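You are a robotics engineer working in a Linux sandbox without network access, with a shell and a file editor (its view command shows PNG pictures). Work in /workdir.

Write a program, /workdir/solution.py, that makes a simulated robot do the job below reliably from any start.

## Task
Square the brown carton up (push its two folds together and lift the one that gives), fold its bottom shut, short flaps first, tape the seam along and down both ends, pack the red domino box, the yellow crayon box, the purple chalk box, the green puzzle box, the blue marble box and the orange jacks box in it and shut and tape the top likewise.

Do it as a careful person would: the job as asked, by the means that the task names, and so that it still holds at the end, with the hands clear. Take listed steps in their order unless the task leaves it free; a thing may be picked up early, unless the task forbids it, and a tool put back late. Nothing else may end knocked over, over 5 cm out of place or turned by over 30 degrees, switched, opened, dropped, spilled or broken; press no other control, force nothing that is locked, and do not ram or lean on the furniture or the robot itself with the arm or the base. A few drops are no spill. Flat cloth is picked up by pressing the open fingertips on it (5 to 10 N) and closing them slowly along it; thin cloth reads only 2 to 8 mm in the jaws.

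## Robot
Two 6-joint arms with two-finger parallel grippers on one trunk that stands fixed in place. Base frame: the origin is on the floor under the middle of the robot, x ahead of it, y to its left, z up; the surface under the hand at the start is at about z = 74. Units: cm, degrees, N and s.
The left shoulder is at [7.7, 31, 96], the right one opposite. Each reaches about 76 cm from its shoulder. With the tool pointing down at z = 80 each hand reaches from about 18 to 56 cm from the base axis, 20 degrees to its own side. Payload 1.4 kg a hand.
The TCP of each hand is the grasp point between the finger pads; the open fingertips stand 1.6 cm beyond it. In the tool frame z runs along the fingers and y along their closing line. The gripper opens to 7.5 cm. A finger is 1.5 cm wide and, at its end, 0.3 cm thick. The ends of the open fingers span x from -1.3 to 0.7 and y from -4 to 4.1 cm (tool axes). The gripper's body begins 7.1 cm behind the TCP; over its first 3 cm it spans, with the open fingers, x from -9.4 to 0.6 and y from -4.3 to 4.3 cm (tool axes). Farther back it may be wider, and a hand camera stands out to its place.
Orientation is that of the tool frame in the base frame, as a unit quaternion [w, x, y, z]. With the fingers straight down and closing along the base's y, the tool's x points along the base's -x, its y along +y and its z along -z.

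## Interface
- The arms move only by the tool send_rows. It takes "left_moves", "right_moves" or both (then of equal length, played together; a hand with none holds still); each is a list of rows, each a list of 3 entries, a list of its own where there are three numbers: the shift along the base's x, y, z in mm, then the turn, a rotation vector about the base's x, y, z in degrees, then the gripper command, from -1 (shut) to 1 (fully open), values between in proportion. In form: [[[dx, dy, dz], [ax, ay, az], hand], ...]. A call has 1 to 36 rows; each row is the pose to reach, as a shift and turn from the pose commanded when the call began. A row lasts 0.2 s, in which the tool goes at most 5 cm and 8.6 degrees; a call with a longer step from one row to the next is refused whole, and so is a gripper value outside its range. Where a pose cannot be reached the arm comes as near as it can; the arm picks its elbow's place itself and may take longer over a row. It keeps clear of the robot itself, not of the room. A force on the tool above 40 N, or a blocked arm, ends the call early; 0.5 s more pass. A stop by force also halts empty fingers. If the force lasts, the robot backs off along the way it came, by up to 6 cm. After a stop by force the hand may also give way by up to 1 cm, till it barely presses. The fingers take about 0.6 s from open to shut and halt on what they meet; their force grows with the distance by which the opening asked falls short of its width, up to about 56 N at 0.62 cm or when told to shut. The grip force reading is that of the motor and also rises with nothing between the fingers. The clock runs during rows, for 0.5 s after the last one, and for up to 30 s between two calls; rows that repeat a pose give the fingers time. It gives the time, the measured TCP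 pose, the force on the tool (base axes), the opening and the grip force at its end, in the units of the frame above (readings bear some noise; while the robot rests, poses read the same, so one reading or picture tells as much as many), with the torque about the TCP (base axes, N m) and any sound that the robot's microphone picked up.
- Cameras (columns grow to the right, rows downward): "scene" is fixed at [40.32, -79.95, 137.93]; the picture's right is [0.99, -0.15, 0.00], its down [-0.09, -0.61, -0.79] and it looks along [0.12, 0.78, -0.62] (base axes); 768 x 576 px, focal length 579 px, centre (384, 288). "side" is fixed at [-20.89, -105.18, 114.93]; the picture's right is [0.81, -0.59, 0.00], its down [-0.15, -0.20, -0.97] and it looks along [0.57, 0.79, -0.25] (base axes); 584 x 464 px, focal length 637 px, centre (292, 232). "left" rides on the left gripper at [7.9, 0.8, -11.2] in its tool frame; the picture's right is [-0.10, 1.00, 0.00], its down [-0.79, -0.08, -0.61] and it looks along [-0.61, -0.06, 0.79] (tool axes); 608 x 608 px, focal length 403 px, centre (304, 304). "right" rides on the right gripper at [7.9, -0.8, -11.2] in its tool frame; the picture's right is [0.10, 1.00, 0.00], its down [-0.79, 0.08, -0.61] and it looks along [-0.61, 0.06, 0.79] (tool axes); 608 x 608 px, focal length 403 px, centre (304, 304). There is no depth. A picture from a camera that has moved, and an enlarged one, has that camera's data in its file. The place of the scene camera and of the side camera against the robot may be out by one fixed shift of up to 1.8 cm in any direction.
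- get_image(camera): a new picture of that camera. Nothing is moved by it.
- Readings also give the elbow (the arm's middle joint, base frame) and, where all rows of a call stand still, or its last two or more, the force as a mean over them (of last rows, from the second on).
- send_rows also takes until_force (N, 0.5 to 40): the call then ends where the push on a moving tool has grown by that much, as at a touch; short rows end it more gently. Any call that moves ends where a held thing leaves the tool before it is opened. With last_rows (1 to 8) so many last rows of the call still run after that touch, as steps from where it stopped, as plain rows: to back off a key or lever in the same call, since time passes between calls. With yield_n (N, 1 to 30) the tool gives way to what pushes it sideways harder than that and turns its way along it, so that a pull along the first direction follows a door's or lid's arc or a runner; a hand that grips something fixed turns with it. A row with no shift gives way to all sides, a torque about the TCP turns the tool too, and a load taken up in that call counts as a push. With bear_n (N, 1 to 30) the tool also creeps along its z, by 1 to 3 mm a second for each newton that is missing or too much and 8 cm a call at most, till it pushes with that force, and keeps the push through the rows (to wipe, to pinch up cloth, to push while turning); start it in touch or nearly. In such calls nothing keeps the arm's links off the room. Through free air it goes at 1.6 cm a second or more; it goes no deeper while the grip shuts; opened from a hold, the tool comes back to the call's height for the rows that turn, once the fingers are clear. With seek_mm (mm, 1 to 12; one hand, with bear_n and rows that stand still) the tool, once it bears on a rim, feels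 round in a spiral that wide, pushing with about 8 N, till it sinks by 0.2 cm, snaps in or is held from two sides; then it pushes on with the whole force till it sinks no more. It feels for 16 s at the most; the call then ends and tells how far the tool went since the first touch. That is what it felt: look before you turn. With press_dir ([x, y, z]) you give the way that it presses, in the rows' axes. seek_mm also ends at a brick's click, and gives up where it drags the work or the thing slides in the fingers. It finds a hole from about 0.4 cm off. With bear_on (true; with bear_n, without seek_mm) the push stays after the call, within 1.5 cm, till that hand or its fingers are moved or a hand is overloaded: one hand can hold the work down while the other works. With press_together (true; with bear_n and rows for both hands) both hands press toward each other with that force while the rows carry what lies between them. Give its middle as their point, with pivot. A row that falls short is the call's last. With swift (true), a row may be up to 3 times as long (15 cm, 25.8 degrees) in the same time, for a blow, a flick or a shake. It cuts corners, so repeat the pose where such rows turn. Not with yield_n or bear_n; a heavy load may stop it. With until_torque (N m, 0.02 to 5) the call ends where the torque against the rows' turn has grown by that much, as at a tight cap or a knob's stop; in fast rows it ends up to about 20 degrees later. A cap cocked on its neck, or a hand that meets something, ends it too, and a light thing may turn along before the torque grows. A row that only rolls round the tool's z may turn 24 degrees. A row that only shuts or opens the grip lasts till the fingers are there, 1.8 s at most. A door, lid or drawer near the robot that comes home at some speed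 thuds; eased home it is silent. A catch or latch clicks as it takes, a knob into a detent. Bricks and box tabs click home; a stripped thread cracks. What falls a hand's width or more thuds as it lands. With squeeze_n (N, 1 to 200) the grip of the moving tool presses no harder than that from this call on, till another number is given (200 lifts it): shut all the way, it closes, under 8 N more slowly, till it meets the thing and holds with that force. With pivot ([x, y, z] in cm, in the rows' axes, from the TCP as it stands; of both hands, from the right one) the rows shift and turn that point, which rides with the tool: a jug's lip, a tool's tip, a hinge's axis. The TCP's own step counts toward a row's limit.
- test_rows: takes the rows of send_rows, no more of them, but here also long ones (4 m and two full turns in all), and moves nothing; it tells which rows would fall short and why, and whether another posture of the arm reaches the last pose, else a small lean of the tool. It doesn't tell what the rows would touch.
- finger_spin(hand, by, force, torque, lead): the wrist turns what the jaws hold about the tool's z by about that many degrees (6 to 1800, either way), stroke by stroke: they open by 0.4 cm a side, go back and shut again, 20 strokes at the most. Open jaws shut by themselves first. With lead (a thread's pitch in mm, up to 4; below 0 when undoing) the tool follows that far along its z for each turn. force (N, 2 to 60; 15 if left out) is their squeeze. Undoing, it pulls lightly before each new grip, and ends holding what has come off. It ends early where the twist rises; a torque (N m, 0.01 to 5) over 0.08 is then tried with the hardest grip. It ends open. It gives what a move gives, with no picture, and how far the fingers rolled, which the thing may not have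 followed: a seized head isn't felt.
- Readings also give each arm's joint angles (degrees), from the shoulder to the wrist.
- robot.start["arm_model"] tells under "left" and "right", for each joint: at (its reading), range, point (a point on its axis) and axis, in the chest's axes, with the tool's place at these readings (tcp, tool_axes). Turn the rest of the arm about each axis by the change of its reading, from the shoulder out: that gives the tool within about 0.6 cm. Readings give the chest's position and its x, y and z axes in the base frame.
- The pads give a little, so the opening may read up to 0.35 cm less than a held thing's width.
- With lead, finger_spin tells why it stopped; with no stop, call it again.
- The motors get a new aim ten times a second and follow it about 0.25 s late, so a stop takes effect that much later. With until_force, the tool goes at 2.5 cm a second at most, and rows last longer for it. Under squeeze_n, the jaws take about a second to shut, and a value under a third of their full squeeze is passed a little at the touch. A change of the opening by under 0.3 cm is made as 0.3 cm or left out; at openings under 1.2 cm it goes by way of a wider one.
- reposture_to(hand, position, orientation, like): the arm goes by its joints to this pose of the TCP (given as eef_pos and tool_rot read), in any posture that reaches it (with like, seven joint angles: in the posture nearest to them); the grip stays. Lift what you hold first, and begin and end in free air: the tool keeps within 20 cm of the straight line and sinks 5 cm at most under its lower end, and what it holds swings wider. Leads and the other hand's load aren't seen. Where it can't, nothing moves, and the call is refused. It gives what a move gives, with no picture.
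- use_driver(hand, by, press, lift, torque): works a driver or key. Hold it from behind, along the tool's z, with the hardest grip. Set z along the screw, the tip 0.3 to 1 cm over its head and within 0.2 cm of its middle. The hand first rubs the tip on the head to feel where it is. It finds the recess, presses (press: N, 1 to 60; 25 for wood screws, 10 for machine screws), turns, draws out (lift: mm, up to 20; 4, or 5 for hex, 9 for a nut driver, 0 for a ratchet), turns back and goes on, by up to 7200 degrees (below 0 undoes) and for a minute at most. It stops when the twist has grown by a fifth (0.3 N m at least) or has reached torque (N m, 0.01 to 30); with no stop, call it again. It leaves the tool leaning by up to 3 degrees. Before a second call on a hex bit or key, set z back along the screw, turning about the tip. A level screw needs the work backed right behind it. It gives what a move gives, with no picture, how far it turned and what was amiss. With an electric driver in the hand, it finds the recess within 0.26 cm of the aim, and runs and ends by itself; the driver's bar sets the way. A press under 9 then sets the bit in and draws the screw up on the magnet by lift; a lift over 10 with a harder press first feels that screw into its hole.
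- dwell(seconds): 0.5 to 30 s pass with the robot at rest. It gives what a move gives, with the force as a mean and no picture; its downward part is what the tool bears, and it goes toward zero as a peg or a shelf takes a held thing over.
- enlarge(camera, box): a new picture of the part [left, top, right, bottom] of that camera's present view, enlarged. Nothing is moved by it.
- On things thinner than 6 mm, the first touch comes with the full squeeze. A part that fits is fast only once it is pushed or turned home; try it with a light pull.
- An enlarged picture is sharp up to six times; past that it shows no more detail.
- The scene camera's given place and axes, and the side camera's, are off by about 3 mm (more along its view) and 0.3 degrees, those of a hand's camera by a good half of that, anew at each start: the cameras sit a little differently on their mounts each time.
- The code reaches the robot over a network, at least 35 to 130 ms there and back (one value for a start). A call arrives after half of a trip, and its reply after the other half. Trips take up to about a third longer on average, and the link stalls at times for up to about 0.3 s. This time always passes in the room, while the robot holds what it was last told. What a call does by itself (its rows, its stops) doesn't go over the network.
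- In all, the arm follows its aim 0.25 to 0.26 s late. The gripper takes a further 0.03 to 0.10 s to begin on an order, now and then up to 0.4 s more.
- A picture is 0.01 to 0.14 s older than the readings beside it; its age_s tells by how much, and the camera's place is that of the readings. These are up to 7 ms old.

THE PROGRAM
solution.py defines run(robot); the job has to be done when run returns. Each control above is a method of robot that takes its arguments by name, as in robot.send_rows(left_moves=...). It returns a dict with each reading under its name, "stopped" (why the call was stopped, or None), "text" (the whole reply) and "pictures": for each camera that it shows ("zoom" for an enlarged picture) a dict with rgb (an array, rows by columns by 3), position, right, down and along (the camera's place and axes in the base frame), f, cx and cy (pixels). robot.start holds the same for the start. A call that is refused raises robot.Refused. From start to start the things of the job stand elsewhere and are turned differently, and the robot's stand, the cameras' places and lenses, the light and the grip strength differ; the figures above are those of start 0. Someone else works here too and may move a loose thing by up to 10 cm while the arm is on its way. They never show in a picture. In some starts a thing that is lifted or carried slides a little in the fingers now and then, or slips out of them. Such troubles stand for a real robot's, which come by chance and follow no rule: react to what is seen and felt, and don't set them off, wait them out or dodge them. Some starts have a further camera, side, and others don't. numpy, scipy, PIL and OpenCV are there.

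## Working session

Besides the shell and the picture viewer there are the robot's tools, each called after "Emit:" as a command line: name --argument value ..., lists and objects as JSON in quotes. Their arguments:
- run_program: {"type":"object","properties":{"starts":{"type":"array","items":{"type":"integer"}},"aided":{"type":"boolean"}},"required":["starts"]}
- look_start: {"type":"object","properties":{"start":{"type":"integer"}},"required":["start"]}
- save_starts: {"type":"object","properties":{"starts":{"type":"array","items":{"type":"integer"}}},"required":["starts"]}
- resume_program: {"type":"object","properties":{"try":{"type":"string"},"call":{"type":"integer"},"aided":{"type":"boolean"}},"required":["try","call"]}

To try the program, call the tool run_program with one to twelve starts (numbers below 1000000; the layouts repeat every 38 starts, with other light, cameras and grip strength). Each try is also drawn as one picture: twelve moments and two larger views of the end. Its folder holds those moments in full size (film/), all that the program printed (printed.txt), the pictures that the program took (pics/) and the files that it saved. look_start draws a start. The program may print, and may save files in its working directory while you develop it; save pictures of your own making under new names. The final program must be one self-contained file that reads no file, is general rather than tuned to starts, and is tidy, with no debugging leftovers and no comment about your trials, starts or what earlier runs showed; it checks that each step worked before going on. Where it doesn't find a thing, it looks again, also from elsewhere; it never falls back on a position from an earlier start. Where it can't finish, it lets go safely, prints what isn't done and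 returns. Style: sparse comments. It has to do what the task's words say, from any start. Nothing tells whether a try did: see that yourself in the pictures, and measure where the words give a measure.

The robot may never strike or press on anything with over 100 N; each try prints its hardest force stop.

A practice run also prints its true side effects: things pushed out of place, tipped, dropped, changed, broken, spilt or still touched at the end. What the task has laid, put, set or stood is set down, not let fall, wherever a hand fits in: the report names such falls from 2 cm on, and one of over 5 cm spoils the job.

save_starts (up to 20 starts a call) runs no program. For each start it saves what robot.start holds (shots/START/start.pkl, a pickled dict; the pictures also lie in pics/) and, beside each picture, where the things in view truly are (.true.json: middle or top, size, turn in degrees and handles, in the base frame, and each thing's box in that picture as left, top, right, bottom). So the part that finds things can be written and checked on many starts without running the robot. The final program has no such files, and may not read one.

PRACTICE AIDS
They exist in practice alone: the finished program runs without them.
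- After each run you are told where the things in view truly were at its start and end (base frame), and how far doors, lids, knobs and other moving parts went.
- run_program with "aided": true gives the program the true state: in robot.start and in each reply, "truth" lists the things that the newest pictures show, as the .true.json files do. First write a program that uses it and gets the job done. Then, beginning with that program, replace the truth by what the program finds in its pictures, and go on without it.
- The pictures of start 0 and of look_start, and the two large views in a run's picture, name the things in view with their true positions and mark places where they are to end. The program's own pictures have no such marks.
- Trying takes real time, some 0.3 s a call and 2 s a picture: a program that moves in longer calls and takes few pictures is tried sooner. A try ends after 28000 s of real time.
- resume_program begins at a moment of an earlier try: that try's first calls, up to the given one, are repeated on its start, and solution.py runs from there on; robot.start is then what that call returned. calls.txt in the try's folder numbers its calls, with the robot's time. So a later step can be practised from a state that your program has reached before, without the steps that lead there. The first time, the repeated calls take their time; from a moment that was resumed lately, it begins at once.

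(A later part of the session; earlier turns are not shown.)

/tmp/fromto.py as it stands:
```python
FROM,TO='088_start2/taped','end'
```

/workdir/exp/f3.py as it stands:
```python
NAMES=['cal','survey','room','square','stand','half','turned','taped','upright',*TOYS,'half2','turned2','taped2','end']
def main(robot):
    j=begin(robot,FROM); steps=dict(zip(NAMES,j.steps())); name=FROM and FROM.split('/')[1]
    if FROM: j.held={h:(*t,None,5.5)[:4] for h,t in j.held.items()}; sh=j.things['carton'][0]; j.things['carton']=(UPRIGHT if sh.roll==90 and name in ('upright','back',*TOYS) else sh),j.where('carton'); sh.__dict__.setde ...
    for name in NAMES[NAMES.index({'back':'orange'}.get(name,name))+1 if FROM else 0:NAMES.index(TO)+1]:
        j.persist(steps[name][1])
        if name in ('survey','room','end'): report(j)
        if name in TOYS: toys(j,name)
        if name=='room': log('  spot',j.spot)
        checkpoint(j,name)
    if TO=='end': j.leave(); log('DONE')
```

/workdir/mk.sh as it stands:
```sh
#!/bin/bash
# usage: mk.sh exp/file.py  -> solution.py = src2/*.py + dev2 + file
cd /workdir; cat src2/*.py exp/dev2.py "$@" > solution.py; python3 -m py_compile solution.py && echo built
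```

View /workdir/pics/a.png

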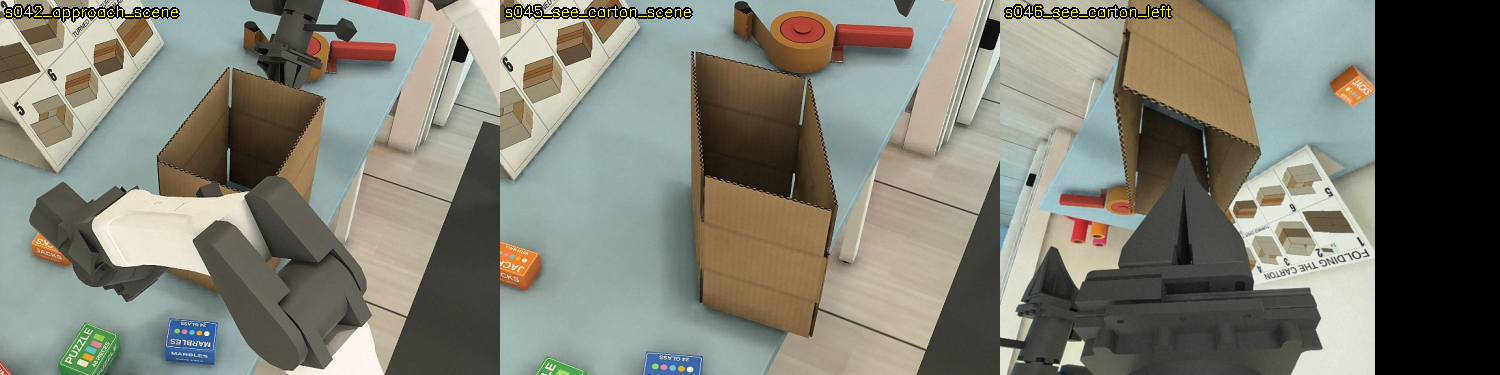

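```bash
cd /workdir && wc -l src2/*.py && cat go.sh && cat s.sh && cat dev/ed.py && ls runs | tail -5 && nproc
```

```text
   206 src2/a_kin.py
   288 src2/b_see.py
    51 src2/c_things.py
   398 src2/d_bot.py
    76 src2/e_cal.py
   146 src2/f_look.py
   375 src2/g_hand.py
   173 src2/h_gun.py
   578 src2/i_job.py
  2291 total
#!/bin/bash
# usage: go.sh FROM|- TO [file]
cd /workdir; f=$([ "$1" = - ] && echo None || echo "'$1'"); echo "FROM,TO=$f,'$2'" > /tmp/fromto.py; ./mk.sh ${3:-exp/f3.py} /tmp/fromto.py
[ "$1" != - ] && grep "CHECKPOINT ${1#*/} " runs/${1%/*}/log.txt
#!/bin/bash
# summary of runs: s.sh 083 084 ...
cd /workdir; for n in "${@:-$(ls runs | tail -1 | cut -c1-3)}"; do for d in runs/${n}_*; do echo "== $d: $(grep CHECKPOINT $d/log.txt | tail -1)"; awk '/CHECKPOINT/{c=$2; next} /!! (FAIL|REACH)|ABORT|DONE|TOY|  tape /{print "  [" c "]" substr($0,1,175)}' $d/log.txt | grep -v "${EX:-zzzz}"; done; done
def sub(f,a,b,n=1):
    f=f if '/' in f else next(x for x in __import__('glob').glob('/workdir/src2/'+f+'_*.py'))
    s=open(f).read(); assert a in s,(f,a); open(f,'w').write(s.replace(a,b) if n==0 else s.replace(a,b,n))
def between(f,a,b,new):
    f=f if '/' in f else next(x for x in __import__('glob').glob('/workdir/src2/'+f+'_*.py'))
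    s=open(f).read(); i=s.index(a); k=s.index(b,i+1) if b else len(s); open(f,'w').write(s[:i]+new+s[k:])
088_start5
088_start6
088_start7
088_start8
089_start2
2
```

```bash
cd /workdir && cat src2/d_bot.py
```

```text
# ---------------------------------------------------------------- motion

FINGER = np.array([(0.7, 0, 1.6), (-1.3, 0, 1.6), (0.7, 0.3, 1.6), (-1.3, 0.3, 1.6), (0.7, 0, -0.5), (-3.2, 0, -0.5),
                   (-1, 1.0, -0.5), (0.7, 0, -3), (-5.6, 0, -3), (-1.5, 2.0, -3), (0.7, 0, -6.5), (-8.8, 0, -6.5),
                   (-0.5, 3.3, -6.5), (-4, 3.5, -6.5)])
PALM = np.array([(x, y, z) for x in (-9.4, -4.4, 0.6) for y in (-4.5, 0, 4.5) for z in (-7.1, -11)])
LENS, SIGHT = vec(7.9, 0, -11.2), unit(vec(-0.61, 0, 0.79))
FINGER_EDGES = [(0, 4), (4, 7), (7, 10), (1, 5), (5, 8), (8, 11), (2, 6), (3, 6), (6, 9), (9, 12), (9, 13), (13, 11)]
MOST_LEAD = 9.9
TRUNK_FRONT, TRUNK_TOP = 18.0, 87.0


@lru_cache(maxsize=None)
def outline(opening):
    """Points strewn over the hand, in the tool's frame."""
    finger = np.vstack([np.linspace(FINGER[i], FINGER[j], 4) for i, j in FINGER_EDGES]) + (0, opening / 2, 0)
    camera = LENS + 1.6 * np.vstack([np.eye(3), -np.eye(3)])
    neck = [(-4.4 + 3.8 * cosd(a), 3.8 * sind(a), z) for a in range(0, 360, 45) for z in (-14, -18)]
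    return np.vstack([finger, finger * (1, -1, 1), PALM, camera, np.linspace(LENS, (1, 0, -12), 4), neck])


class Arm(Linkage):
    """What one arm is meant to do, and the command that makes its soft joints do it."""

    def __init__(self, hand):
        super().__init__(hand)
        self.name, self.nominal, self.mount = hand, Linkage(hand), np.zeros(6)
        self.goal = self.sent = self.turning = None
        self.adrift = False
        self.opening, self.push, self.way, self.trim = 7.5, np.zeros(3), np.zeros(6), np.zeros(6)
        self.lag = np.array([-STICTION, STICTION])
        self.carry()

    def carry(self, shape=None, grip=np.eye(4), weight=0.0, tip=FINGERTIP):
        """What the hand holds, the tool's pose in that thing's frame, its weight and the tool's point that counts."""
        self.load = apply(inv(grip), shape.rows[::3, 0]) if shape else np.zeros((0, 3))
        self.grip, self.weight, self.tip = grip, weight, tip

    def strength(self, T, push):
        """The share of this push that the arm can give before it counts as blocked."""
        q = self.ik(T)[0]
        return min(1.0, MOST_LEAD / (gap(self.fk(q + self.give(q, push, self.tip)), self.fk(q))[0] + 1e-6))

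    def command(self, T, push):
        q, push = self.ik(T)[0], push * self.strength(T, push)
        moved = np.abs(q - self.turning) > 0.15
        self.way = np.where(moved, np.sign(q - self.turning), self.way)
        self.turning = np.where(moved, q, self.turning)
        lead = self.give(q, push, self.tip)
        if self.weight:
            lead += self.give(q, Z * self.weight, apply(inv(self.grip), 2.5 * Z))
        q = np.clip(q + lead + self.trim + np.where(self.way > 0, self.lag[1], self.lag[0]), Q_LOW, Q_HIGH)
        q[2] = max(q[2], FORE_BEND + 6)
        return self.nominal.fk(q)

    def learn(self, before, now):
        """Notes by how much each joint has stopped short of its command, after a move through free air."""
        short = np.clip(self.nominal.ik(self.sent)[0] - now, -2.5, 2.5)
        for side, sign in enumerate((-1, 1)):
            telling = (self.way == sign) & ((now - before) * sign > 2)
            self.lag[side] += 0.35 * telling * (short - self.lag[side])

    def pieces(self, q, opening):
        """The arm as convex pieces, each of points and a radius."""
        shoulder, elbow, pitch, wrist, T = self.chain(q)
        fingers = [(apply(T, (FINGER + (0, opening / 2, 0)) * (1, s, 1)), 0.0) for s in (-1, 1)]
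        links = ((apply(T, (-4.4, 0, -12)), wrist, 3.8, 2), (wrist, pitch, 4.6, 3), (pitch, elbow, 3.8, 6),
                 (elbow, shoulder, 4.3, 6), (apply(T, LENS), apply(T, (1, 0, -13)), 1.6, 3))
        return fingers + [(apply(T, PALM), 0.0)] + [(np.linspace(a, b, n), r) for a, b, r, n in links]

    def from_trunk(self, q):
        balls = self.balls(q)
        balls = balls[np.linalg.norm(balls[:, :3] - self.base, axis=1) > 12]
        off = balls[:, [0, 2]] - (TRUNK_FRONT, TRUNK_TOP)
        return (np.linalg.norm(off.clip(0), axis=1) + off.max(1).clip(None, 0) - balls[:, 3] / 2).min()

    def balls(self, q, opening=None):
        pieces = self.pieces(q, self.opening if opening is None else opening) + [(apply(self.fk(q), self.load), 0.0)]
        return np.vstack([np.column_stack([pts, np.full(len(pts), r)]) for pts, r in pieces])


def distance(balls, others):
    return (np.linalg.norm(balls[:, None, :3] - others[:, :3], axis=2) - balls[:, 3:] - others[:, 3]).min()


class Bot:
    """Moves the hands through poses given in the base frame, and takes pictures."""

    def __init__(self, robot):
        self.robot, self.last, self.heard = robot, robot.start, ""
        self.arm = {h: Arm(h) for h in HANDS}
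        self.scene, self.scene_error = robot.start["pictures"]["scene"], np.zeros(6)
        self.obstacles, self.gains = {}, {}
        for h, arm in self.arm.items():
            arm.opening, arm.turning = self.width(h), self.joints(h)
            arm.sent, arm.goal = self.reported(h), self.read(h)

    def reported(self, hand):
        w, x, y, z = self.last[hand + "_tool_rot"]
        return pose(self.last[hand + "_eef_pos"], Rotation.from_quat([x, y, z, w]).as_matrix())

    def joints(self, hand):
        return self.arm[hand].nominal.ik(self.reported(hand))[0]

    def read(self, hand):
        return self.arm[hand].fk(self.joints(hand))

    def goal(self, hand):
        return self.arm[hand].goal

    def width(self, hand):
        return float(self.last[hand + "_gripper_width"])

    def tip(self, hand):
        return apply(self.read(hand), self.arm[hand].tip)

    def miss(self, hand):
        return self.tip(hand) - apply(self.goal(hand), self.arm[hand].tip)

    def cramped(self, hand, T):
        """Whether this command takes the arm close to the trunk or to the other arm."""
        return self.room(hand, self.arm[hand].nominal.ik(T)[0], but=("table", *self.obstacles)) < 1.5

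    def send(self, rows, opening=None, **options):
        """Sends commands as they are, splitting long steps. Returns the reason if they were cut short."""
        rows = {h: [self.arm[h].sent] + r for h, r in rows.items()}
        fine = {h: [] for h in rows}
        for i in range(1, len(next(iter(rows.values())))):
            steps = np.array([gap(r[i - 1], r[i]) for r in rows.values()]) / (4.9, 8.4)
            n = max(1, int(np.ceil(steps.max())))
            for h, r in rows.items():
                fine[h] += [blend(r[i - 1], r[i], (k + 1) / n) for k in range(n)]
        count, grips = len(next(iter(fine.values()))), {}
        for h in fine:
            arm = self.arm[h]
            old, arm.opening = arm.opening, (opening or {}).get(h, arm.opening)
            grips[h] = np.clip(2 * np.linspace(old, arm.opening, count + 1)[1:] / 7.5 - 1, -1, 1)
        for first in range(0, count, 36):
            moves = {}
            for h, r in fine.items():
                arm = self.arm[h]
                moves[h + "_moves"] = [[(10 * (T[:3, 3] - arm.sent[:3, 3])).tolist(),
                                        to_rotvec(T[:3, :3] @ arm.sent[:3, :3].T).tolist(), float(grip)]
                                       for T, grip in zip(r[first:first + 36], grips[h][first:])]
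            try:
                if any(self.cramped(h, T) for h, r in fine.items() for T in r[first:first + 36][::-2]):
                    verdict = self.robot.test_rows(**moves)["text"]
                    expect("fall short" not in verdict, verdict)
                self.last = self.robot.send_rows(**moves, **options)
            except self.robot.Refused as refusal:
                raise Failure(f"a move was refused: {refusal}")
            for h, r in fine.items():
                self.arm[h].sent = r[first:first + 36][-1]
            self.heard += "".join(line for line in self.last["text"].splitlines() if line.startswith("heard"))
            why = self.last["stopped"] or "; ".join(str(v) for k, v in self.last.items() if "out of reach" in k)
            if why:
                for h in fine:
                    lag = 0 if self.last["stopped"] else np.where(self.arm[h].way > 0, *self.arm[h].lag[::-1])
                    self.arm[h].sent, self.arm[h].adrift = self.arm[h].nominal.fk(self.joints(h) + lag), True
                # a pinched flap that turns on its crease is reported as lost, though the jaws still have it
                lost = re.search(r"row (\d+) \((\w+) hand\).*left the tool", why)
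                if lost and not self.arm[lost[2]].weight and self.width(lost[2]) > 0.1:
                    return self.send({h: r[min(first + int(lost[1]), count - 1):] for h, r in fine.items()}, **options)
                for h in fine:
                    self.arm[h].goal, self.arm[h].push, self.arm[h].trim = self.read(h), np.zeros(3), np.zeros(6)
                return why
        return None

    def anchor(self, hand):
        """After the robot has changed a command by itself: sets it to the one that is on record here."""
        arm = self.arm[hand]
        x, y, z, w = Rotation.from_matrix(arm.sent[:3, :3]).as_quat()
        with suppress(self.robot.Refused):
            self.last = self.robot.reposture_to(hand=hand, position=arm.sent[:3, 3].tolist(), orientation=[w, x, y, z],
                                                like=self.last[hand + "_joint angles"])
            arm.adrift = bool(self.last["stopped"])

    def press_together(self, force, rows):
        """For a moment, presses the shut hands toward each other harder than commands alone can."""
        still = [[[0, 0, 0], [0, 0, 0], -1]] * rows
        self.last = self.robot.send_rows(left_moves=still, right_moves=still, bear_n=force, press_together=True)
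        for hand, arm in self.arm.items():
            arm.adrift = True
            self.anchor(hand)

    def play(self, poses, push=None, **options):
        """One row for each pose; a hand's push changes evenly to the new one on the way."""
        poses = {**{h: [self.goal(h)] for h in push or {}}, **poses}
        count, rows = max(len(p) for p in poses.values()), {}
        for h, path in poses.items():
            arm = self.arm[h]
            old, new = arm.push, np.asarray((push or {}).get(h, arm.push), float)
            rows[h] = [arm.command(path[min(i, len(path) - 1)], old + (new - old) * (i + 1) / count)
                       for i in range(count)]
            arm.goal, arm.push = path[-1], new
        why = self.send(rows, **options)
        if why:
            raise Failure(why)

    def move(self, step=2.5, turn=6.0, rows=1, **ways):
        """Straight lines through each hand's waypoints; the hands pass their waypoints together."""
        options = {k: ways.pop(k) for k in list(ways) if k not in HANDS}
        ways = {h: [self.goal(h)] + (w if isinstance(w, list) else [w]) for h, w in ways.items()}
        poses = {h: [] for h in ways}
        for i in range(1, max(len(w) for w in ways.values())):
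            ends = {h: (w[min(i - 1, len(w) - 1)], w[min(i, len(w) - 1)]) for h, w in ways.items()}
            n = max(max(gap(*e)[0] / step, gap(*e)[1] / turn) for e in ends.values())
            n = max(rows, int(np.ceil(n - 1e-6)))
            for h, e in ends.items():
                poses[h] += [self.arm[h].eased(blend(*e, (k + 1) / n), self.arm[h].tip) for k in range(n)]
        if not options and not any(np.any(self.arm[h].push) for h in poses):
            poses = {h: path + path[-1:] * 2 for h, path in poses.items()}
        self.play(poses, **options)

    def press(self, rows=4, **forces):
        self.play({h: [self.goal(h)] * rows for h in forces}, forces)

    def settle(self, *hands, within=0.2, tries=3):
        """In free air: trims the commands until the tips are where they are meant to be."""
        for _ in range(tries):
            off = [h for h in hands if np.linalg.norm(self.miss(h)) > within]
            if not off:
                break
            for h in off:
                arm = self.arm[h]
                error = arm.ik(arm.goal)[0] - self.joints(h)
                error[np.abs(error) < 0.2 * STICTION + 0.05] = 0
                reverse = error * arm.way < 0
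                arm.trim = np.clip(arm.trim + np.where(reverse, 0.3, 0.9) * error, -2.5, 2.5)
                arm.way = np.where(error != 0, np.sign(error), arm.way)
            self.play({h: [self.goal(h)] * 2 for h in off})

    def creep(self, hand, path):
        """In free air, pose by pose: what the joints fall short by at each is added to the next command."""
        arm = self.arm[hand]
        for T in path:
            self.move(**{hand: T}, step=1.4, turn=3.5)
            if np.linalg.norm(self.miss(hand)) < 2.5:
                arm.trim = np.clip(arm.trim + 0.75 * (arm.ik(arm.goal)[0] - self.joints(hand)), -3, 3)

    def back_off(self, hand):
        """Takes the hand away from what it is close to."""
        arm = self.arm[hand]
        for way in (3.2 * Z - 2.5 * arm.goal[:3, 2], 5 * Z, 5 * Z + 2 * X, 4 * Z + 4 * X):
            arm.goal = self.read(hand)
            if self.room(hand, self.joints(hand)) > 2:
                return
            with suppress(Failure):
                return self.move(**{hand: shifted(arm.goal, way)}, step=1.2)

    def jaws(self, rows=4, squeeze=None, **widths):
        """Sets the openings, in cm."""
        for h, w in widths.items():
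            self.arm[h].opening = w
        options = {} if squeeze is None else {"squeeze_n": squeeze}
        self.send({h: [self.arm[h].sent] * rows for h in widths}, **options)

    def room(self, hand, q, opening=None, but=()):
        """How far the arm, at these joint angles, keeps from the table, the things, the trunk and the other arm."""
        other = self.arm[OTHER[hand]]
        balls = self.arm[hand].balls(q, opening)
        gaps = [distance(balls, other.balls(other.ik(other.goal)[0])) - 3, self.arm[hand].from_trunk(q)]
        gaps += [(shape.clearance(apply(inv(T), balls[:, :3])) - balls[:, 3]).min()
                 for name, (shape, T) in self.obstacles.items() if name not in but]
        return min(gaps + ([] if "table" in but else [(balls[:, 2] - balls[:, 3]).min() - TABLE - 3]))

    def route(self, hand, stations, step):
        arm, path = self.arm[hand], [stations[0]]
        for a, b in zip(stations, stations[1:]):
            probe = [arm.fk(a + (b - a) * t) for t in np.linspace(0, 1, 5)]
            n = 4 * max(max(gap(A, B)[0] / step, gap(A, B)[1] / (2 * step)) for A, B in zip(probe, probe[1:]))
            path += list(np.linspace(a, b, int(np.ceil(n)) + 1)[1:])
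        return path

    def travel(self, hand, goal, step=3.5):
        """Goes by the joints, over or round whatever is in the way."""
        arm = self.arm[hand]
        ends = [self.goal(hand), arm.eased(goal, arm.tip)]
        if arm.margin(ends[1]) < -1:
            raise Failure(f"the {hand} hand cannot reach {goal[:3, 3].round()}")
        qs = [arm.ik(T)[0] for T in ends]
        tight = [min(self.room(hand, q), 2.5) - 0.3 for q in qs]

        def aside(T, up, back, out=0):
            U = shifted(T, up * Z + back * unit((arm.base - T[:3, 3]) * (1, 1, 0)) + out * arm.side * Y)
            return arm.ik(arm.eased(U, arm.tip))[0]

        def slack(path, floor):
            least = np.inf
            for i, q in enumerate(path):
                wanted = min(2.5, tight[0] + 0.5 * i, tight[1] + 0.5 * (len(path) - 1 - i))
                least = min(least, self.room(hand, q) - wanted)
                if least < floor:
                    break
            return least

        detours = [(0, 0), (5, 0), (10, 0), (16, 2), (3, 9), (11, 10), (20, 10), (8, 18), (3, 2, 16)]
        best = (-np.inf, None)
        for first, second in sorted(((a, b) for a in detours for b in detours), key=lambda p: sum(p[0] + p[1])):
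            vias = [aside(T, *d) for T, d in zip(ends, (first, second)) if any(d)]
            if all((q > Q_LOW).all() and (q < Q_HIGH).all() for q in vias):
                path = self.route(hand, [qs[0], *vias, qs[1]], step)
                best = max(best, (slack(path, best[0]), path), key=lambda b: b[0])
                if best[0] >= 0:
                    break
        if best[0] < -2:
            raise Failure(f"the {hand} hand finds no free way to {goal[:3, 3].round()}")
        if arm.adrift:
            self.anchor(hand)
        arm.trim = np.zeros(6)
        self.play({hand: [arm.fk(q) for q in best[1][1:]] + [ends[1]] * 3})
        if not arm.weight and not arm.adrift:
            arm.learn(best[1][max(-5, -len(best[1]))], self.joints(hand))

    def veil(self, hand, q, points):
        """The share of the points that the arm, at these joint angles, hides from the scene camera."""
        balls, eye = self.arm[hand].balls(q), np.asarray(self.scene["position"])
        rays = (points - eye) / np.linalg.norm(points - eye, axis=1, keepdims=True)
        off = np.linalg.norm(np.cross(balls[:, None, :3] - eye, rays), axis=2)
        return (off < 1.25 * balls[:, 3:] + 2.5).any(0).mean()

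    def rests(self, hand):
        """Joint angles at which the hand is up and out of the way."""
        arm = self.arm[hand]
        turns = [rot(Z, arm.side * azimuth) for azimuth in range(-30, 76, 15)]
        poses = [pose(arm.base + R @ vec(r, 0, 6), R @ aim(leaning(X, 10), -X)) for R in turns for r in (19, 28)]
        return [q for q, _ in map(arm.ik, poses) if self.room(hand, q) > 5]

    def stand_back(self, points, hands=HANDS):
        """Takes the hands up and out of the scene camera's way to the points."""
        for h in hands:
            arm = self.arm[h]
            now = arm.ik(arm.goal)[0]
            choices = [now] * int(self.room(h, now) > 3) + self.rests(h)
            if choices:
                q = min(choices, key=lambda q: self.veil(h, q, points) + 0.002 * gap(arm.fk(q), arm.goal)[0])
                if q is not now:
                    self.travel(h, arm.fk(q))

    def make_way(self, hand, *poses):
        """Takes the other arm back if it is near the hand's way through these poses."""
        arm, other = self.arm[hand], self.arm[OTHER[hand]]
        stations = [arm.ik(arm.eased(T, arm.tip))[0] for T in (arm.goal, *poses)]
        way = np.vstack([arm.balls(a + t * (b - a)) for a, b in zip(stations, stations[1:]) for t in (0.5, 0.75, 1)])
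        if not np.any(other.push) and distance(way, other.balls(other.ik(other.goal)[0])) < 6:
            rest = max(self.rests(other.name), default=None,
                       key=lambda q: min(12, distance(way, other.balls(q))) - 0.02 * gap(other.fk(q), other.goal)[0])
            if rest is not None:
                self.travel(other.name, other.fk(rest))

    def picture(self, camera, around=None, radius=0.0):
        """A new picture; of the scene camera, enlarged about a point."""
        if camera in HANDS:
            self.last = self.robot.dwell(seconds=0.5)
        if around is None or camera != "scene":
            return self.robot.get_image(camera=camera)["pictures"][camera]
        whole = View(self.scene, camera_pose(self.scene))
        height, width = whole.free.shape
        half = np.array([4 / 3, 1]) * whole.f * radius / np.linalg.norm(around - whole.T[:3, 3])
        half *= min(1.0, width / 2 / half[0], height / 2 / half[1])
        middle = np.clip(whole.project(around), half, (width, height) - half)
        box = [int(c) for c in (*(middle - half), *(middle + half))]
        return self.robot.enlarge(camera=camera, box=box)["pictures"]["zoom"]

    def lens(self, view):
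        """The true pose of a view's camera, as far as the errors of the robot are known."""
        if view.camera not in HANDS:
            return nudged(view.given, self.scene_error)
        arm = self.arm[view.camera]
        return nudged(arm.fk(view.joints) @ inv(arm.nominal.fk(view.joints)) @ view.given, arm.mount)

    def view(self, camera, around=None, radius=0.0, picture=None):
        picture = picture or self.picture(camera, around, radius)
        view = View(picture, camera_pose(picture))
        view.camera, view.given = camera, view.T
        view.joints = self.joints(camera) if camera in HANDS else None
        view.T = self.lens(view)
        for h, arm in self.arm.items():
            pieces = arm.pieces(self.joints(h), self.width(h))
            for pts, radius in pieces[:3] if h == camera else pieces:
                view.cover(pts, 1.25 * radius + (0.6 if h == camera else 1.2))
        if self.gains.get(camera) is None:
            self.gains[camera] = view.cast()
        view.develop(np.ones(3) if self.gains[camera] is None else self.gains[camera])
        return view


def camera_pose(picture):
    left, _, right = np.linalg.svd(np.column_stack([picture[k] for k in ("right", "down", "along")]).astype(float))
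    return pose(picture["position"], left @ right)


def watching(target, eye, side):
    """The tool's pose with its camera at the eye and the target in the free upper half of the picture."""
    sight = rot(Y, 14) @ SIGHT
    return reaching(eye, aim(np.asarray(target) - eye, side) @ aim(sight, X).T, LENS)
```

```bash
cd /workdir && sed -n 1,300p src2/i_job.py
```

```text
# ---------------------------------------------------------------- the job

LYING, UPRIGHT = carton(-180, 90, SHUT, OPEN), carton(90, 90, SHUT, OPEN)
# where in the carton each toy's inner lower edge is set down
SLOTS = {"red": (-5, 1.5, 0.7), "yellow": (-5, -2.1, 1.4), "purple": (5, -2.1, 1.4), "green": (5, 1.5, 0.7),
         "blue": (0, -1.7, 3.4), "orange": (0, 1.5, 4.3)}


class Job(Gunner):
    """The steps of the job."""

    inside, effort = dict.fromkeys(TOYS, 0.0), 7

    def make_room(self):
        """Chooses the place to work at, and clears it and the carton's way there."""
        edge = max(next((x for x in range(10, 50) if self.table.inset([(x, y, TABLE)]) > 0), 32) for y in (-8, -20))
        self.spot = vec(np.clip(edge + 11, 43, 49), -13)
        self.berth = vec(max(self.spot[0], 47), -24)
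        start, end = self.where("carton"), placed(*self.berth, -90)
        self.zones = [block((-20 - 1.5 * t, 20 + 2.5 * t), (-13.5, 13.5), (-1, 9), None, blend(start, end, t))
                      for t in np.linspace(0, 1, 5)]
        self.zones.append(block((-17, 20), (-14.5, 16), (-1, 9), None, placed(*self.spot, -90)))
        if self.in_the_way(*self.things["gun"]):
            self.stage_gun()
        for name in sorted(TOYS, key=lambda n: self.where(n)[0, 3]):
            if self.in_the_way(*self.things[name]):
                self.move_toy(name, lambda: self.waiting_places(name))
        self.zones = self.zones[-2:]

    def waiting_places(self, name):
        places = self.free_places(name, np.arange(24, 66, 3), np.arange(-4, 42, 3), (-60, -20, 20, 90), self.zones)
        base = self.bot.arm["left"].base
        places.sort(key=lambda p: max(45, np.linalg.norm(p[1][:3, 3] - base)) / 8 - min(p[0], 4.5) + abs(p[1][1, 0]))
        return [T for room, T in places[:60] if room > 1]

    def see_sleeve(self, guess, angles, reach):
        """Finds the carton on its long wall, and the angle of its end walls; the guess is for the lower wall's middle."""
        def attempt(views, angle, T, reach):
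            return locate(views, carton(0, angle), T @ pose((WIDE * cosd(angle), 0, 0)), reach, 2 * reach)

        self.bot.stand_back(apply(guess, carton(0).corners[::3]))
        views = [self.bot.view("scene", guess[:3, 3] + 6 * Z, 30)]
        seen = max((attempt(views, a, guess, reach) for a in angles), key=lambda s: s.merit)
        for step in (6, 3, 1):
            wall = seen.shape.wall
            T = seen.T @ pose((-WIDE * cosd(wall), 0, 0))
            others = [attempt(views, a, T, 0.5) for a in (wall - step, wall + step) if a > 1]
            seen = max([seen] + others, key=lambda s: s.merit)
        self.things["carton"] = seen.shape, seen.T
        if not seen.sure:
            self.see_carton([carton(0, a) for a in (2, 25, 50, 70, 90, 110)], reach=4, free=HANDS)
        return self.things["carton"][0].wall

    def square(self):
        """Holds the left fold, and lifts the right one up and over, far enough for the creases to take."""
        beyond = 138
        for _ in range(4):
            shape, T = self.things["carton"]
            wall = self.see_sleeve(T @ pose((-WIDE * cosd(shape.wall), 0, 0)), (2, 25, 50, 70, 90), 3)
            if abs(wall - 90) <= 5:
                return
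            if wall < 8:
                self.things["carton"] = FLAT, self.where("carton")
                self.lay_out(self.berth)
            elif wall > 50:
                beyond += 1.2 * (90 - wall)
            self.raise_fold(beyond)
        raise Failure("the carton does not stay square")

    def raise_fold(self, beyond):
        bot, (shape, T) = self.bot, self.things["carton"]
        C = T @ pose((-WIDE * cosd(shape.wall), 0, 0))
        u, v = C[:3, 0], C[:3, 1]
        flat, stay, low, slack, floor = shape.wall < 8, 0.0, 0.0, 0.0, 0.0

        def finger(x, z, lean):
            return reaching(apply(C, (x, 0, z)), aim(leaning(u, lean), -v))

        def holding(out=0.0, up=0.0):
            return finger(stay - 11 - out, low + up, 42)

        def fold_at(angle, lean=28):
            deep = np.interp(angle, (2, 30), (0, 1))
            T = finger(LONG + 2 * WIDE * cosd(angle) + 0.5 * deep + slack, floor + 2 * WIDE * sind(angle), lean)
            return shifted(T, T[:3, 2] * (0.3 + 1.2 * deep))

        def squeeze(force):
            return {"left": force * u - 3 * Z, "right": -force * u}

        beside = finger(28.5, 1.2, 28) if flat else shifted(fold_at(shape.wall), 2 * u)
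        bot.jaws(left=0, right=0, rows=2)
        self.approach(left=holding(1.5, 6), right=shifted(beside, 4.5 * Z))
        bot.move(left=holding(1.5, 1.2), right=beside, step=1.5)
        bot.settle(*HANDS)
        if flat:
            bot.move(left=holding(1.5), right=finger(28.5, 0, 28), push=each(-3 * Z), rows=3)
            floor, low = bot.miss("right")[2], bot.miss("left")[2]
            bot.move(right=finger(28.5, floor + 0.3, 28), push={"right": 0 * Z}, rows=2)
            bot.settle("right", within=0.15)
            bot.move(left=holding(), right=finger(26, floor + 0.3, 28), push=squeeze(4), rows=4)
            bot.press(**squeeze(9))
            stay, slack = bot.miss("left") @ u, bot.miss("right") @ u
            expect(abs(slack - stay) < 3, "the fingers have missed the carton's folds")
            bot.move(left=holding(), right=finger(26 + slack, floor + 2.8, 28), step=0.7)
            bot.press(**squeeze(18), rows=6)
            bot.press_together(28, rows=self.effort)
        else:
            bot.move(left=holding(1.5), push={"left": -3 * Z}, rows=3)
            bot.move(left=holding(), right=fold_at(shape.wall), rows=4)
        for angle, force in ((20, 17), (30, 14), (45, 8), (60, 4), (75, 2), (88, 2)):
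            if angle > shape.wall:
                bot.move(right=fold_at(angle), push=squeeze(force if flat else min(force, 9)), step=1.0)
                if flat and angle == 45 and (bot.miss("right") - bot.miss("left")) @ u > 0.8:
                    self.effort = 11
                    bot.move(right=fold_at(4), step=1.0)
                    raise Failure("the folds do not give")
                expect(np.linalg.norm(bot.miss("right")) < 4, "the fold does not rise")
        bot.move(right=fold_at(97, 45), push={"right": -2 * u - 2 * Z}, step=1)
        bot.press(right=-1.5 * u - 9 * Z)
        bot.move(left=[holding(2, 1), holding(7, 5), holding(16, 10)], push={"left": 0 * Z})
        for angle, lean, force in ((110, 40, 8), (122, 30, 6), (beyond, 20, 6)):
            bot.move(right=fold_at(min(angle, beyond), lean), push={"right": -u - force * Z}, step=1.0)
        bot.robot.dwell(seconds=6)
        bot.move(right=[fold_at(a, 25) for a in (125, 110, 95) if a < beyond], push={"right": -2 * Z}, step=1.5)
        bot.move(right=[shifted(fold_at(80, 25), 2 * u + Z), shifted(fold_at(80, 25), 5 * (u + Z))], push={"right": 0 * Z})
        self.things["carton"] = carton(0), shifted(C, -3 * u)

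    def tumble(self, offset, after, place, quarter=90):
        """Clamps the end walls between three fingertips, lifts the carton and rolls its near side up."""
        bot, (before, T) = self.bot, self.things["carton"]
        start = T @ pose(before.middle * Z + offset)
        end = placed(*place, -90) @ pose(after.middle * Z, rot(X, -quarter)) @ pose(offset)
        corners = apply(inv(start) @ T, before.corners)
        low = min((corners @ rot(X, -a)[2]).min() for a in np.linspace(0, quarter, 7))
        lifted = [shifted(F, (TABLE + 1.8 - low - F[2, 3]) * Z) for F in (start, end)]
        frames = [start] + [blend(*lifted, t) for t in np.linspace(0, 1, 7)] + [end]

        def grip(tilt, spin):
            toward = rot(X, -spin) @ Y
            return reaching(-(LONG + 0.3) * X, aim(X * cosd(tilt) + toward * sind(tilt), toward), vec(-1.3, 0, 1.6))

        def merit(G):
            room = min(self.clearance(apply(F @ G, outline(6.0)), ["carton"]) for F in (start, end))
            return min(bot.arm["left"].margin(*(F @ G for F in frames)) / 6, room, 2.5) + (start @ G)[2, 2] / 9

        G = max((grip(*angles) for angles in product((16, 22, 29, 35), (20, 28, 35, 43, 50))), key=merit)
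        expect(merit(G) > 0, "the left hand has no room beside the carton")

        def hands(F, out, up=0.0):
            u, v = F[:3, 0], np.cross(Z, F[:3, 0])
            R = aim(leaning(-u, 45), -v * cosd(15) + (Z - u) * sind(15) * sind(45))
            right = reaching(F[:3, 3] + u * (LONG + 0.3 + out) + up * Z, R, vec(0.7, 0, 1.6))
            return {"left": shifted(F @ G, up * Z - out * u), "right": right}

        def squeeze(F):
            return {"left": 5.5 * F[:3, 0], "right": -5.5 * F[:3, 0]}

        bot.jaws(left=5.6, right=0, rows=2)
        self.approach(**hands(start, 4, 2))
        bot.move(**hands(start, 1.2))
        bot.settle(*HANDS)
        bot.move(**hands(start, 0), push=squeeze(start), rows=6)
        out = (bot.miss("right") - bot.miss("left")) @ start[:3, 0] / 2
        expect(abs(out) < 1.5, "the fingers have missed the carton's end walls")
        bot.move(**hands(frames[1], out), step=1.0)
        bot.move(**{h: [hands(F, out)[h] for F in frames[2:-1]] for h in HANDS}, push=squeeze(end), step=1, turn=3.5)
        bot.move(**hands(end, out, -0.3), step=0.6)
        bot.move(**hands(end, 1.5, -0.3), push=each(0 * Z), rows=6)
        bot.move(**hands(end, 4.5, 2))
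        self.see_carton([after, before], placed(*place, -90), 3, 8, HANDS)
        expect(self.things["carton"][0] is after, "the carton has not turned over")

    def set_on_end(self, after):
        """Pinches the upper long flap of the lying carton, and rolls the carton onto its far end."""
        if self.things["carton"][0].roll:
            self.slide(self.berth + (1, 5), within=(2.5, 8))
        place = self.spot + (0, 0.8 * (self.spot[0] - 43))
        bot, arm, (before, T) = self.bot, self.bot.arm["left"], self.things["carton"]
        far, near = before.corners[:, 1].max(), before.corners[:, 1].min()
        pivots = T @ pose(far * Y), placed(*place, -90) @ pose(-(WIDE + BOARD) * Y)
        frames = [shifted(blend(*pivots, t * t), min(1.5, 9 * t, 9 - 9 * t) * Z) @ pose(R=rot(X, -90 * t)) @ pose(-far * Y)
                  for t in np.linspace(0, 1, 10)]

        def pinch(x, lean, deep):
            R = aim(Y * cosd(lean) + X * sind(lean), Y * sind(lean) - X * cosd(lean))
            return reaching((x, near + deep, 2 * WIDE + 1.5 * BOARD), R, vec(-0.3, 0, 1.2))

        def before_edge(G):
            raised = G @ pose(R=rot(X, 14 * np.sign(G[2, 1])))
            return shifted(raised, (near - 2.4 - G[1, 3]) * Y - X)

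        def merit(G):
            room, q = before.clearance(apply(G, outline(3.0))).min(), arm.ik(T @ before_edge(G))[0]
            margins = [arm.margin(T @ G) + 8, arm.margin(frames[-1] @ shifted(G, -4.5 * Y)), 4 * arm.from_trunk(q),
                       4 * arm.from_trunk(arm.ik(T @ G)[0])]
            return min(*margins, 6, 30 * room - 9) + G[1, 3] - near - abs(G[0, 3]) / 2

        G = max((pinch(*p) for p in product((1, 0, -2, -4), (45, 52, 60, 68), (2.6, 3.2, 4))), key=merit)
        clear = before_edge(G)
        bot.jaws(left=4.5, rows=2)
        self.approach(left=T @ clear)
        bot.settle("left")
        bot.move(left=T @ G, step=1.2)
        bot.settle("left", tries=1)
        bot.jaws(left=0, squeeze=30, rows=6)
        held = 0.1 < bot.width("left") < 1.2
        if held:
            bot.move(left=[F @ G for F in frames[1:]] + [shifted(frames[-1] @ G, -0.2 * Z)], step=1.2, turn=4)
        bot.jaws(left=3.5)
        bot.move(left=frames[-1] @ shifted(G, clear[:3, 3] - G[:3, 3]) if held else T @ clear, step=1.5)
        self.see_carton([after, before], placed(*place, -90), 3, 8, HANDS)
        expect(self.things["carton"][0] is after, "the carton has not come to stand")

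    def stand(self):
        shape = self.things["carton"][0]
        if shape.roll == 0:
            if abs(shape.wall - 90) > 5:
                self.square()
            self.set_on_end(carton(-90))

    def upper(self, near, short, far):
        """The standing carton's shape, with these angles of the flaps that are up."""
        if self.things["carton"][0].roll < 0:
            shape = carton(-90, 90, (near, short, far, short), OPEN)
        else:
            shape = carton(90, 90, SHUT, (far, short, near, short))
        shape.flaps = near, short, far
        return shape

    def hinges(self):
        shape, T = self.things["carton"]
        return shifted(T, (shape.middle + HINGE - 0.1) * Z)

    def spread_long_flaps(self, most):
        """Bends both long flaps outward, so that the short ones can pass between them."""
        bot, B = self.bot, self.hinges()
        u, v = B[:3, 0], B[:3, 1]

        def inside(hand, angle, up=0.0):
            s = bot.arm[hand].side
            p = apply(B, (-1.5 * s, -s * (WIDE - 0.8 + 6 * sind(angle)), 5.7 * cosd(angle) + up))
            return reaching(p, aim(leaning(s * u, 40), -s * u))

        bot.jaws(left=0, right=0, rows=2)
        self.approach(**both(inside, -20, 5))
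        bot.settle(*HANDS, tries=2)
        bot.move(**both(inside, -20), step=1.5)
        force = 2.0
        for angle in np.linspace(0, most, 4):
            bot.move(**both(inside, angle), push={"left": -force * v, "right": force * v}, step=0.8, rows=3)
            force = np.clip(force + 0.8 + 0.75 * (bot.miss("left") - bot.miss("right")) @ v, 1, 9)
        bot.move(**both(inside, -10), push=each(0 * Z), step=1)
        bot.move(**both(inside, -10, 5))
        self.see_carton(free=HANDS)

    def fold_short_flaps(self, most):
        for spread in (0, 16, 26):
            if spread:
                self.spread_long_flaps(spread)
            if self.push_short_flaps(most):
                return self.see_carton([self.upper(0, 65, 0)], reach=3)
            self.see_carton([self.upper(0, short, 0) for short in (0, 25)], reach=4, turn=10, free=HANDS)
        raise Failure("the short flaps do not fold")

    def push_short_flaps(self, most):
        """Pushes them in against each other; tells whether they went."""
        bot, B = self.bot, self.hinges()
        u = B[:3, 0]

        def inward(hand, angle):
            return bot.arm[hand].side * u * cosd(angle) - Z * sind(angle)

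        def on_flap(hand, angle, off=0.5, radius=5.8):
            s = bot.arm[hand].side
            p = apply(B, (-s * LONG, 0, -BOARD)) + radius * inward(hand, angle - 90) - off * inward(hand, angle)
            return reaching(p, aim(leaning(s * u, np.interp(angle, (0, 45, 90, 135), (56, 40, 32, 22))), -s * u))

        bot.jaws(left=5, right=5, rows=2)
        self.approach(**both(on_flap, 0, 4))
        bot.settle(*HANDS)
        bot.move(**both(on_flap, 0))
        force = 2.0
        for angle in [*range(12, most, 16), most]:
            bot.move(**both(on_flap, angle), push={h: force * inward(h, angle) for h in HANDS}, step=1)
            lags = [-bot.miss(h) @ inward(h, angle) for h in HANDS]
            if np.mean(lags) > 1.6 or max(lags) > 2.8:
                break
            force = np.clip(force + 1.5 * np.mean(lags) + 0.3, 1, 8)
        back = [a for a in (90, 60) if a < angle] or [angle]
        bot.move(**{h: [on_flap(h, a) for a in back] for h in HANDS}, push=each(0 * Z), step=1.5)
        bot.move(**(both(on_flap, 30, 2, 9) if angle > 70 else both(on_flap, 0, 3, 7)))
        return angle > 100

    def fold_far_flap(self, ajar):
        """Both hands pinch it at its root and turn it in; the right hand ends pressing it down."""
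        bot, B = self.bot, self.hinges()
        u, v = B[:3, 0], B[:3, 1]
```

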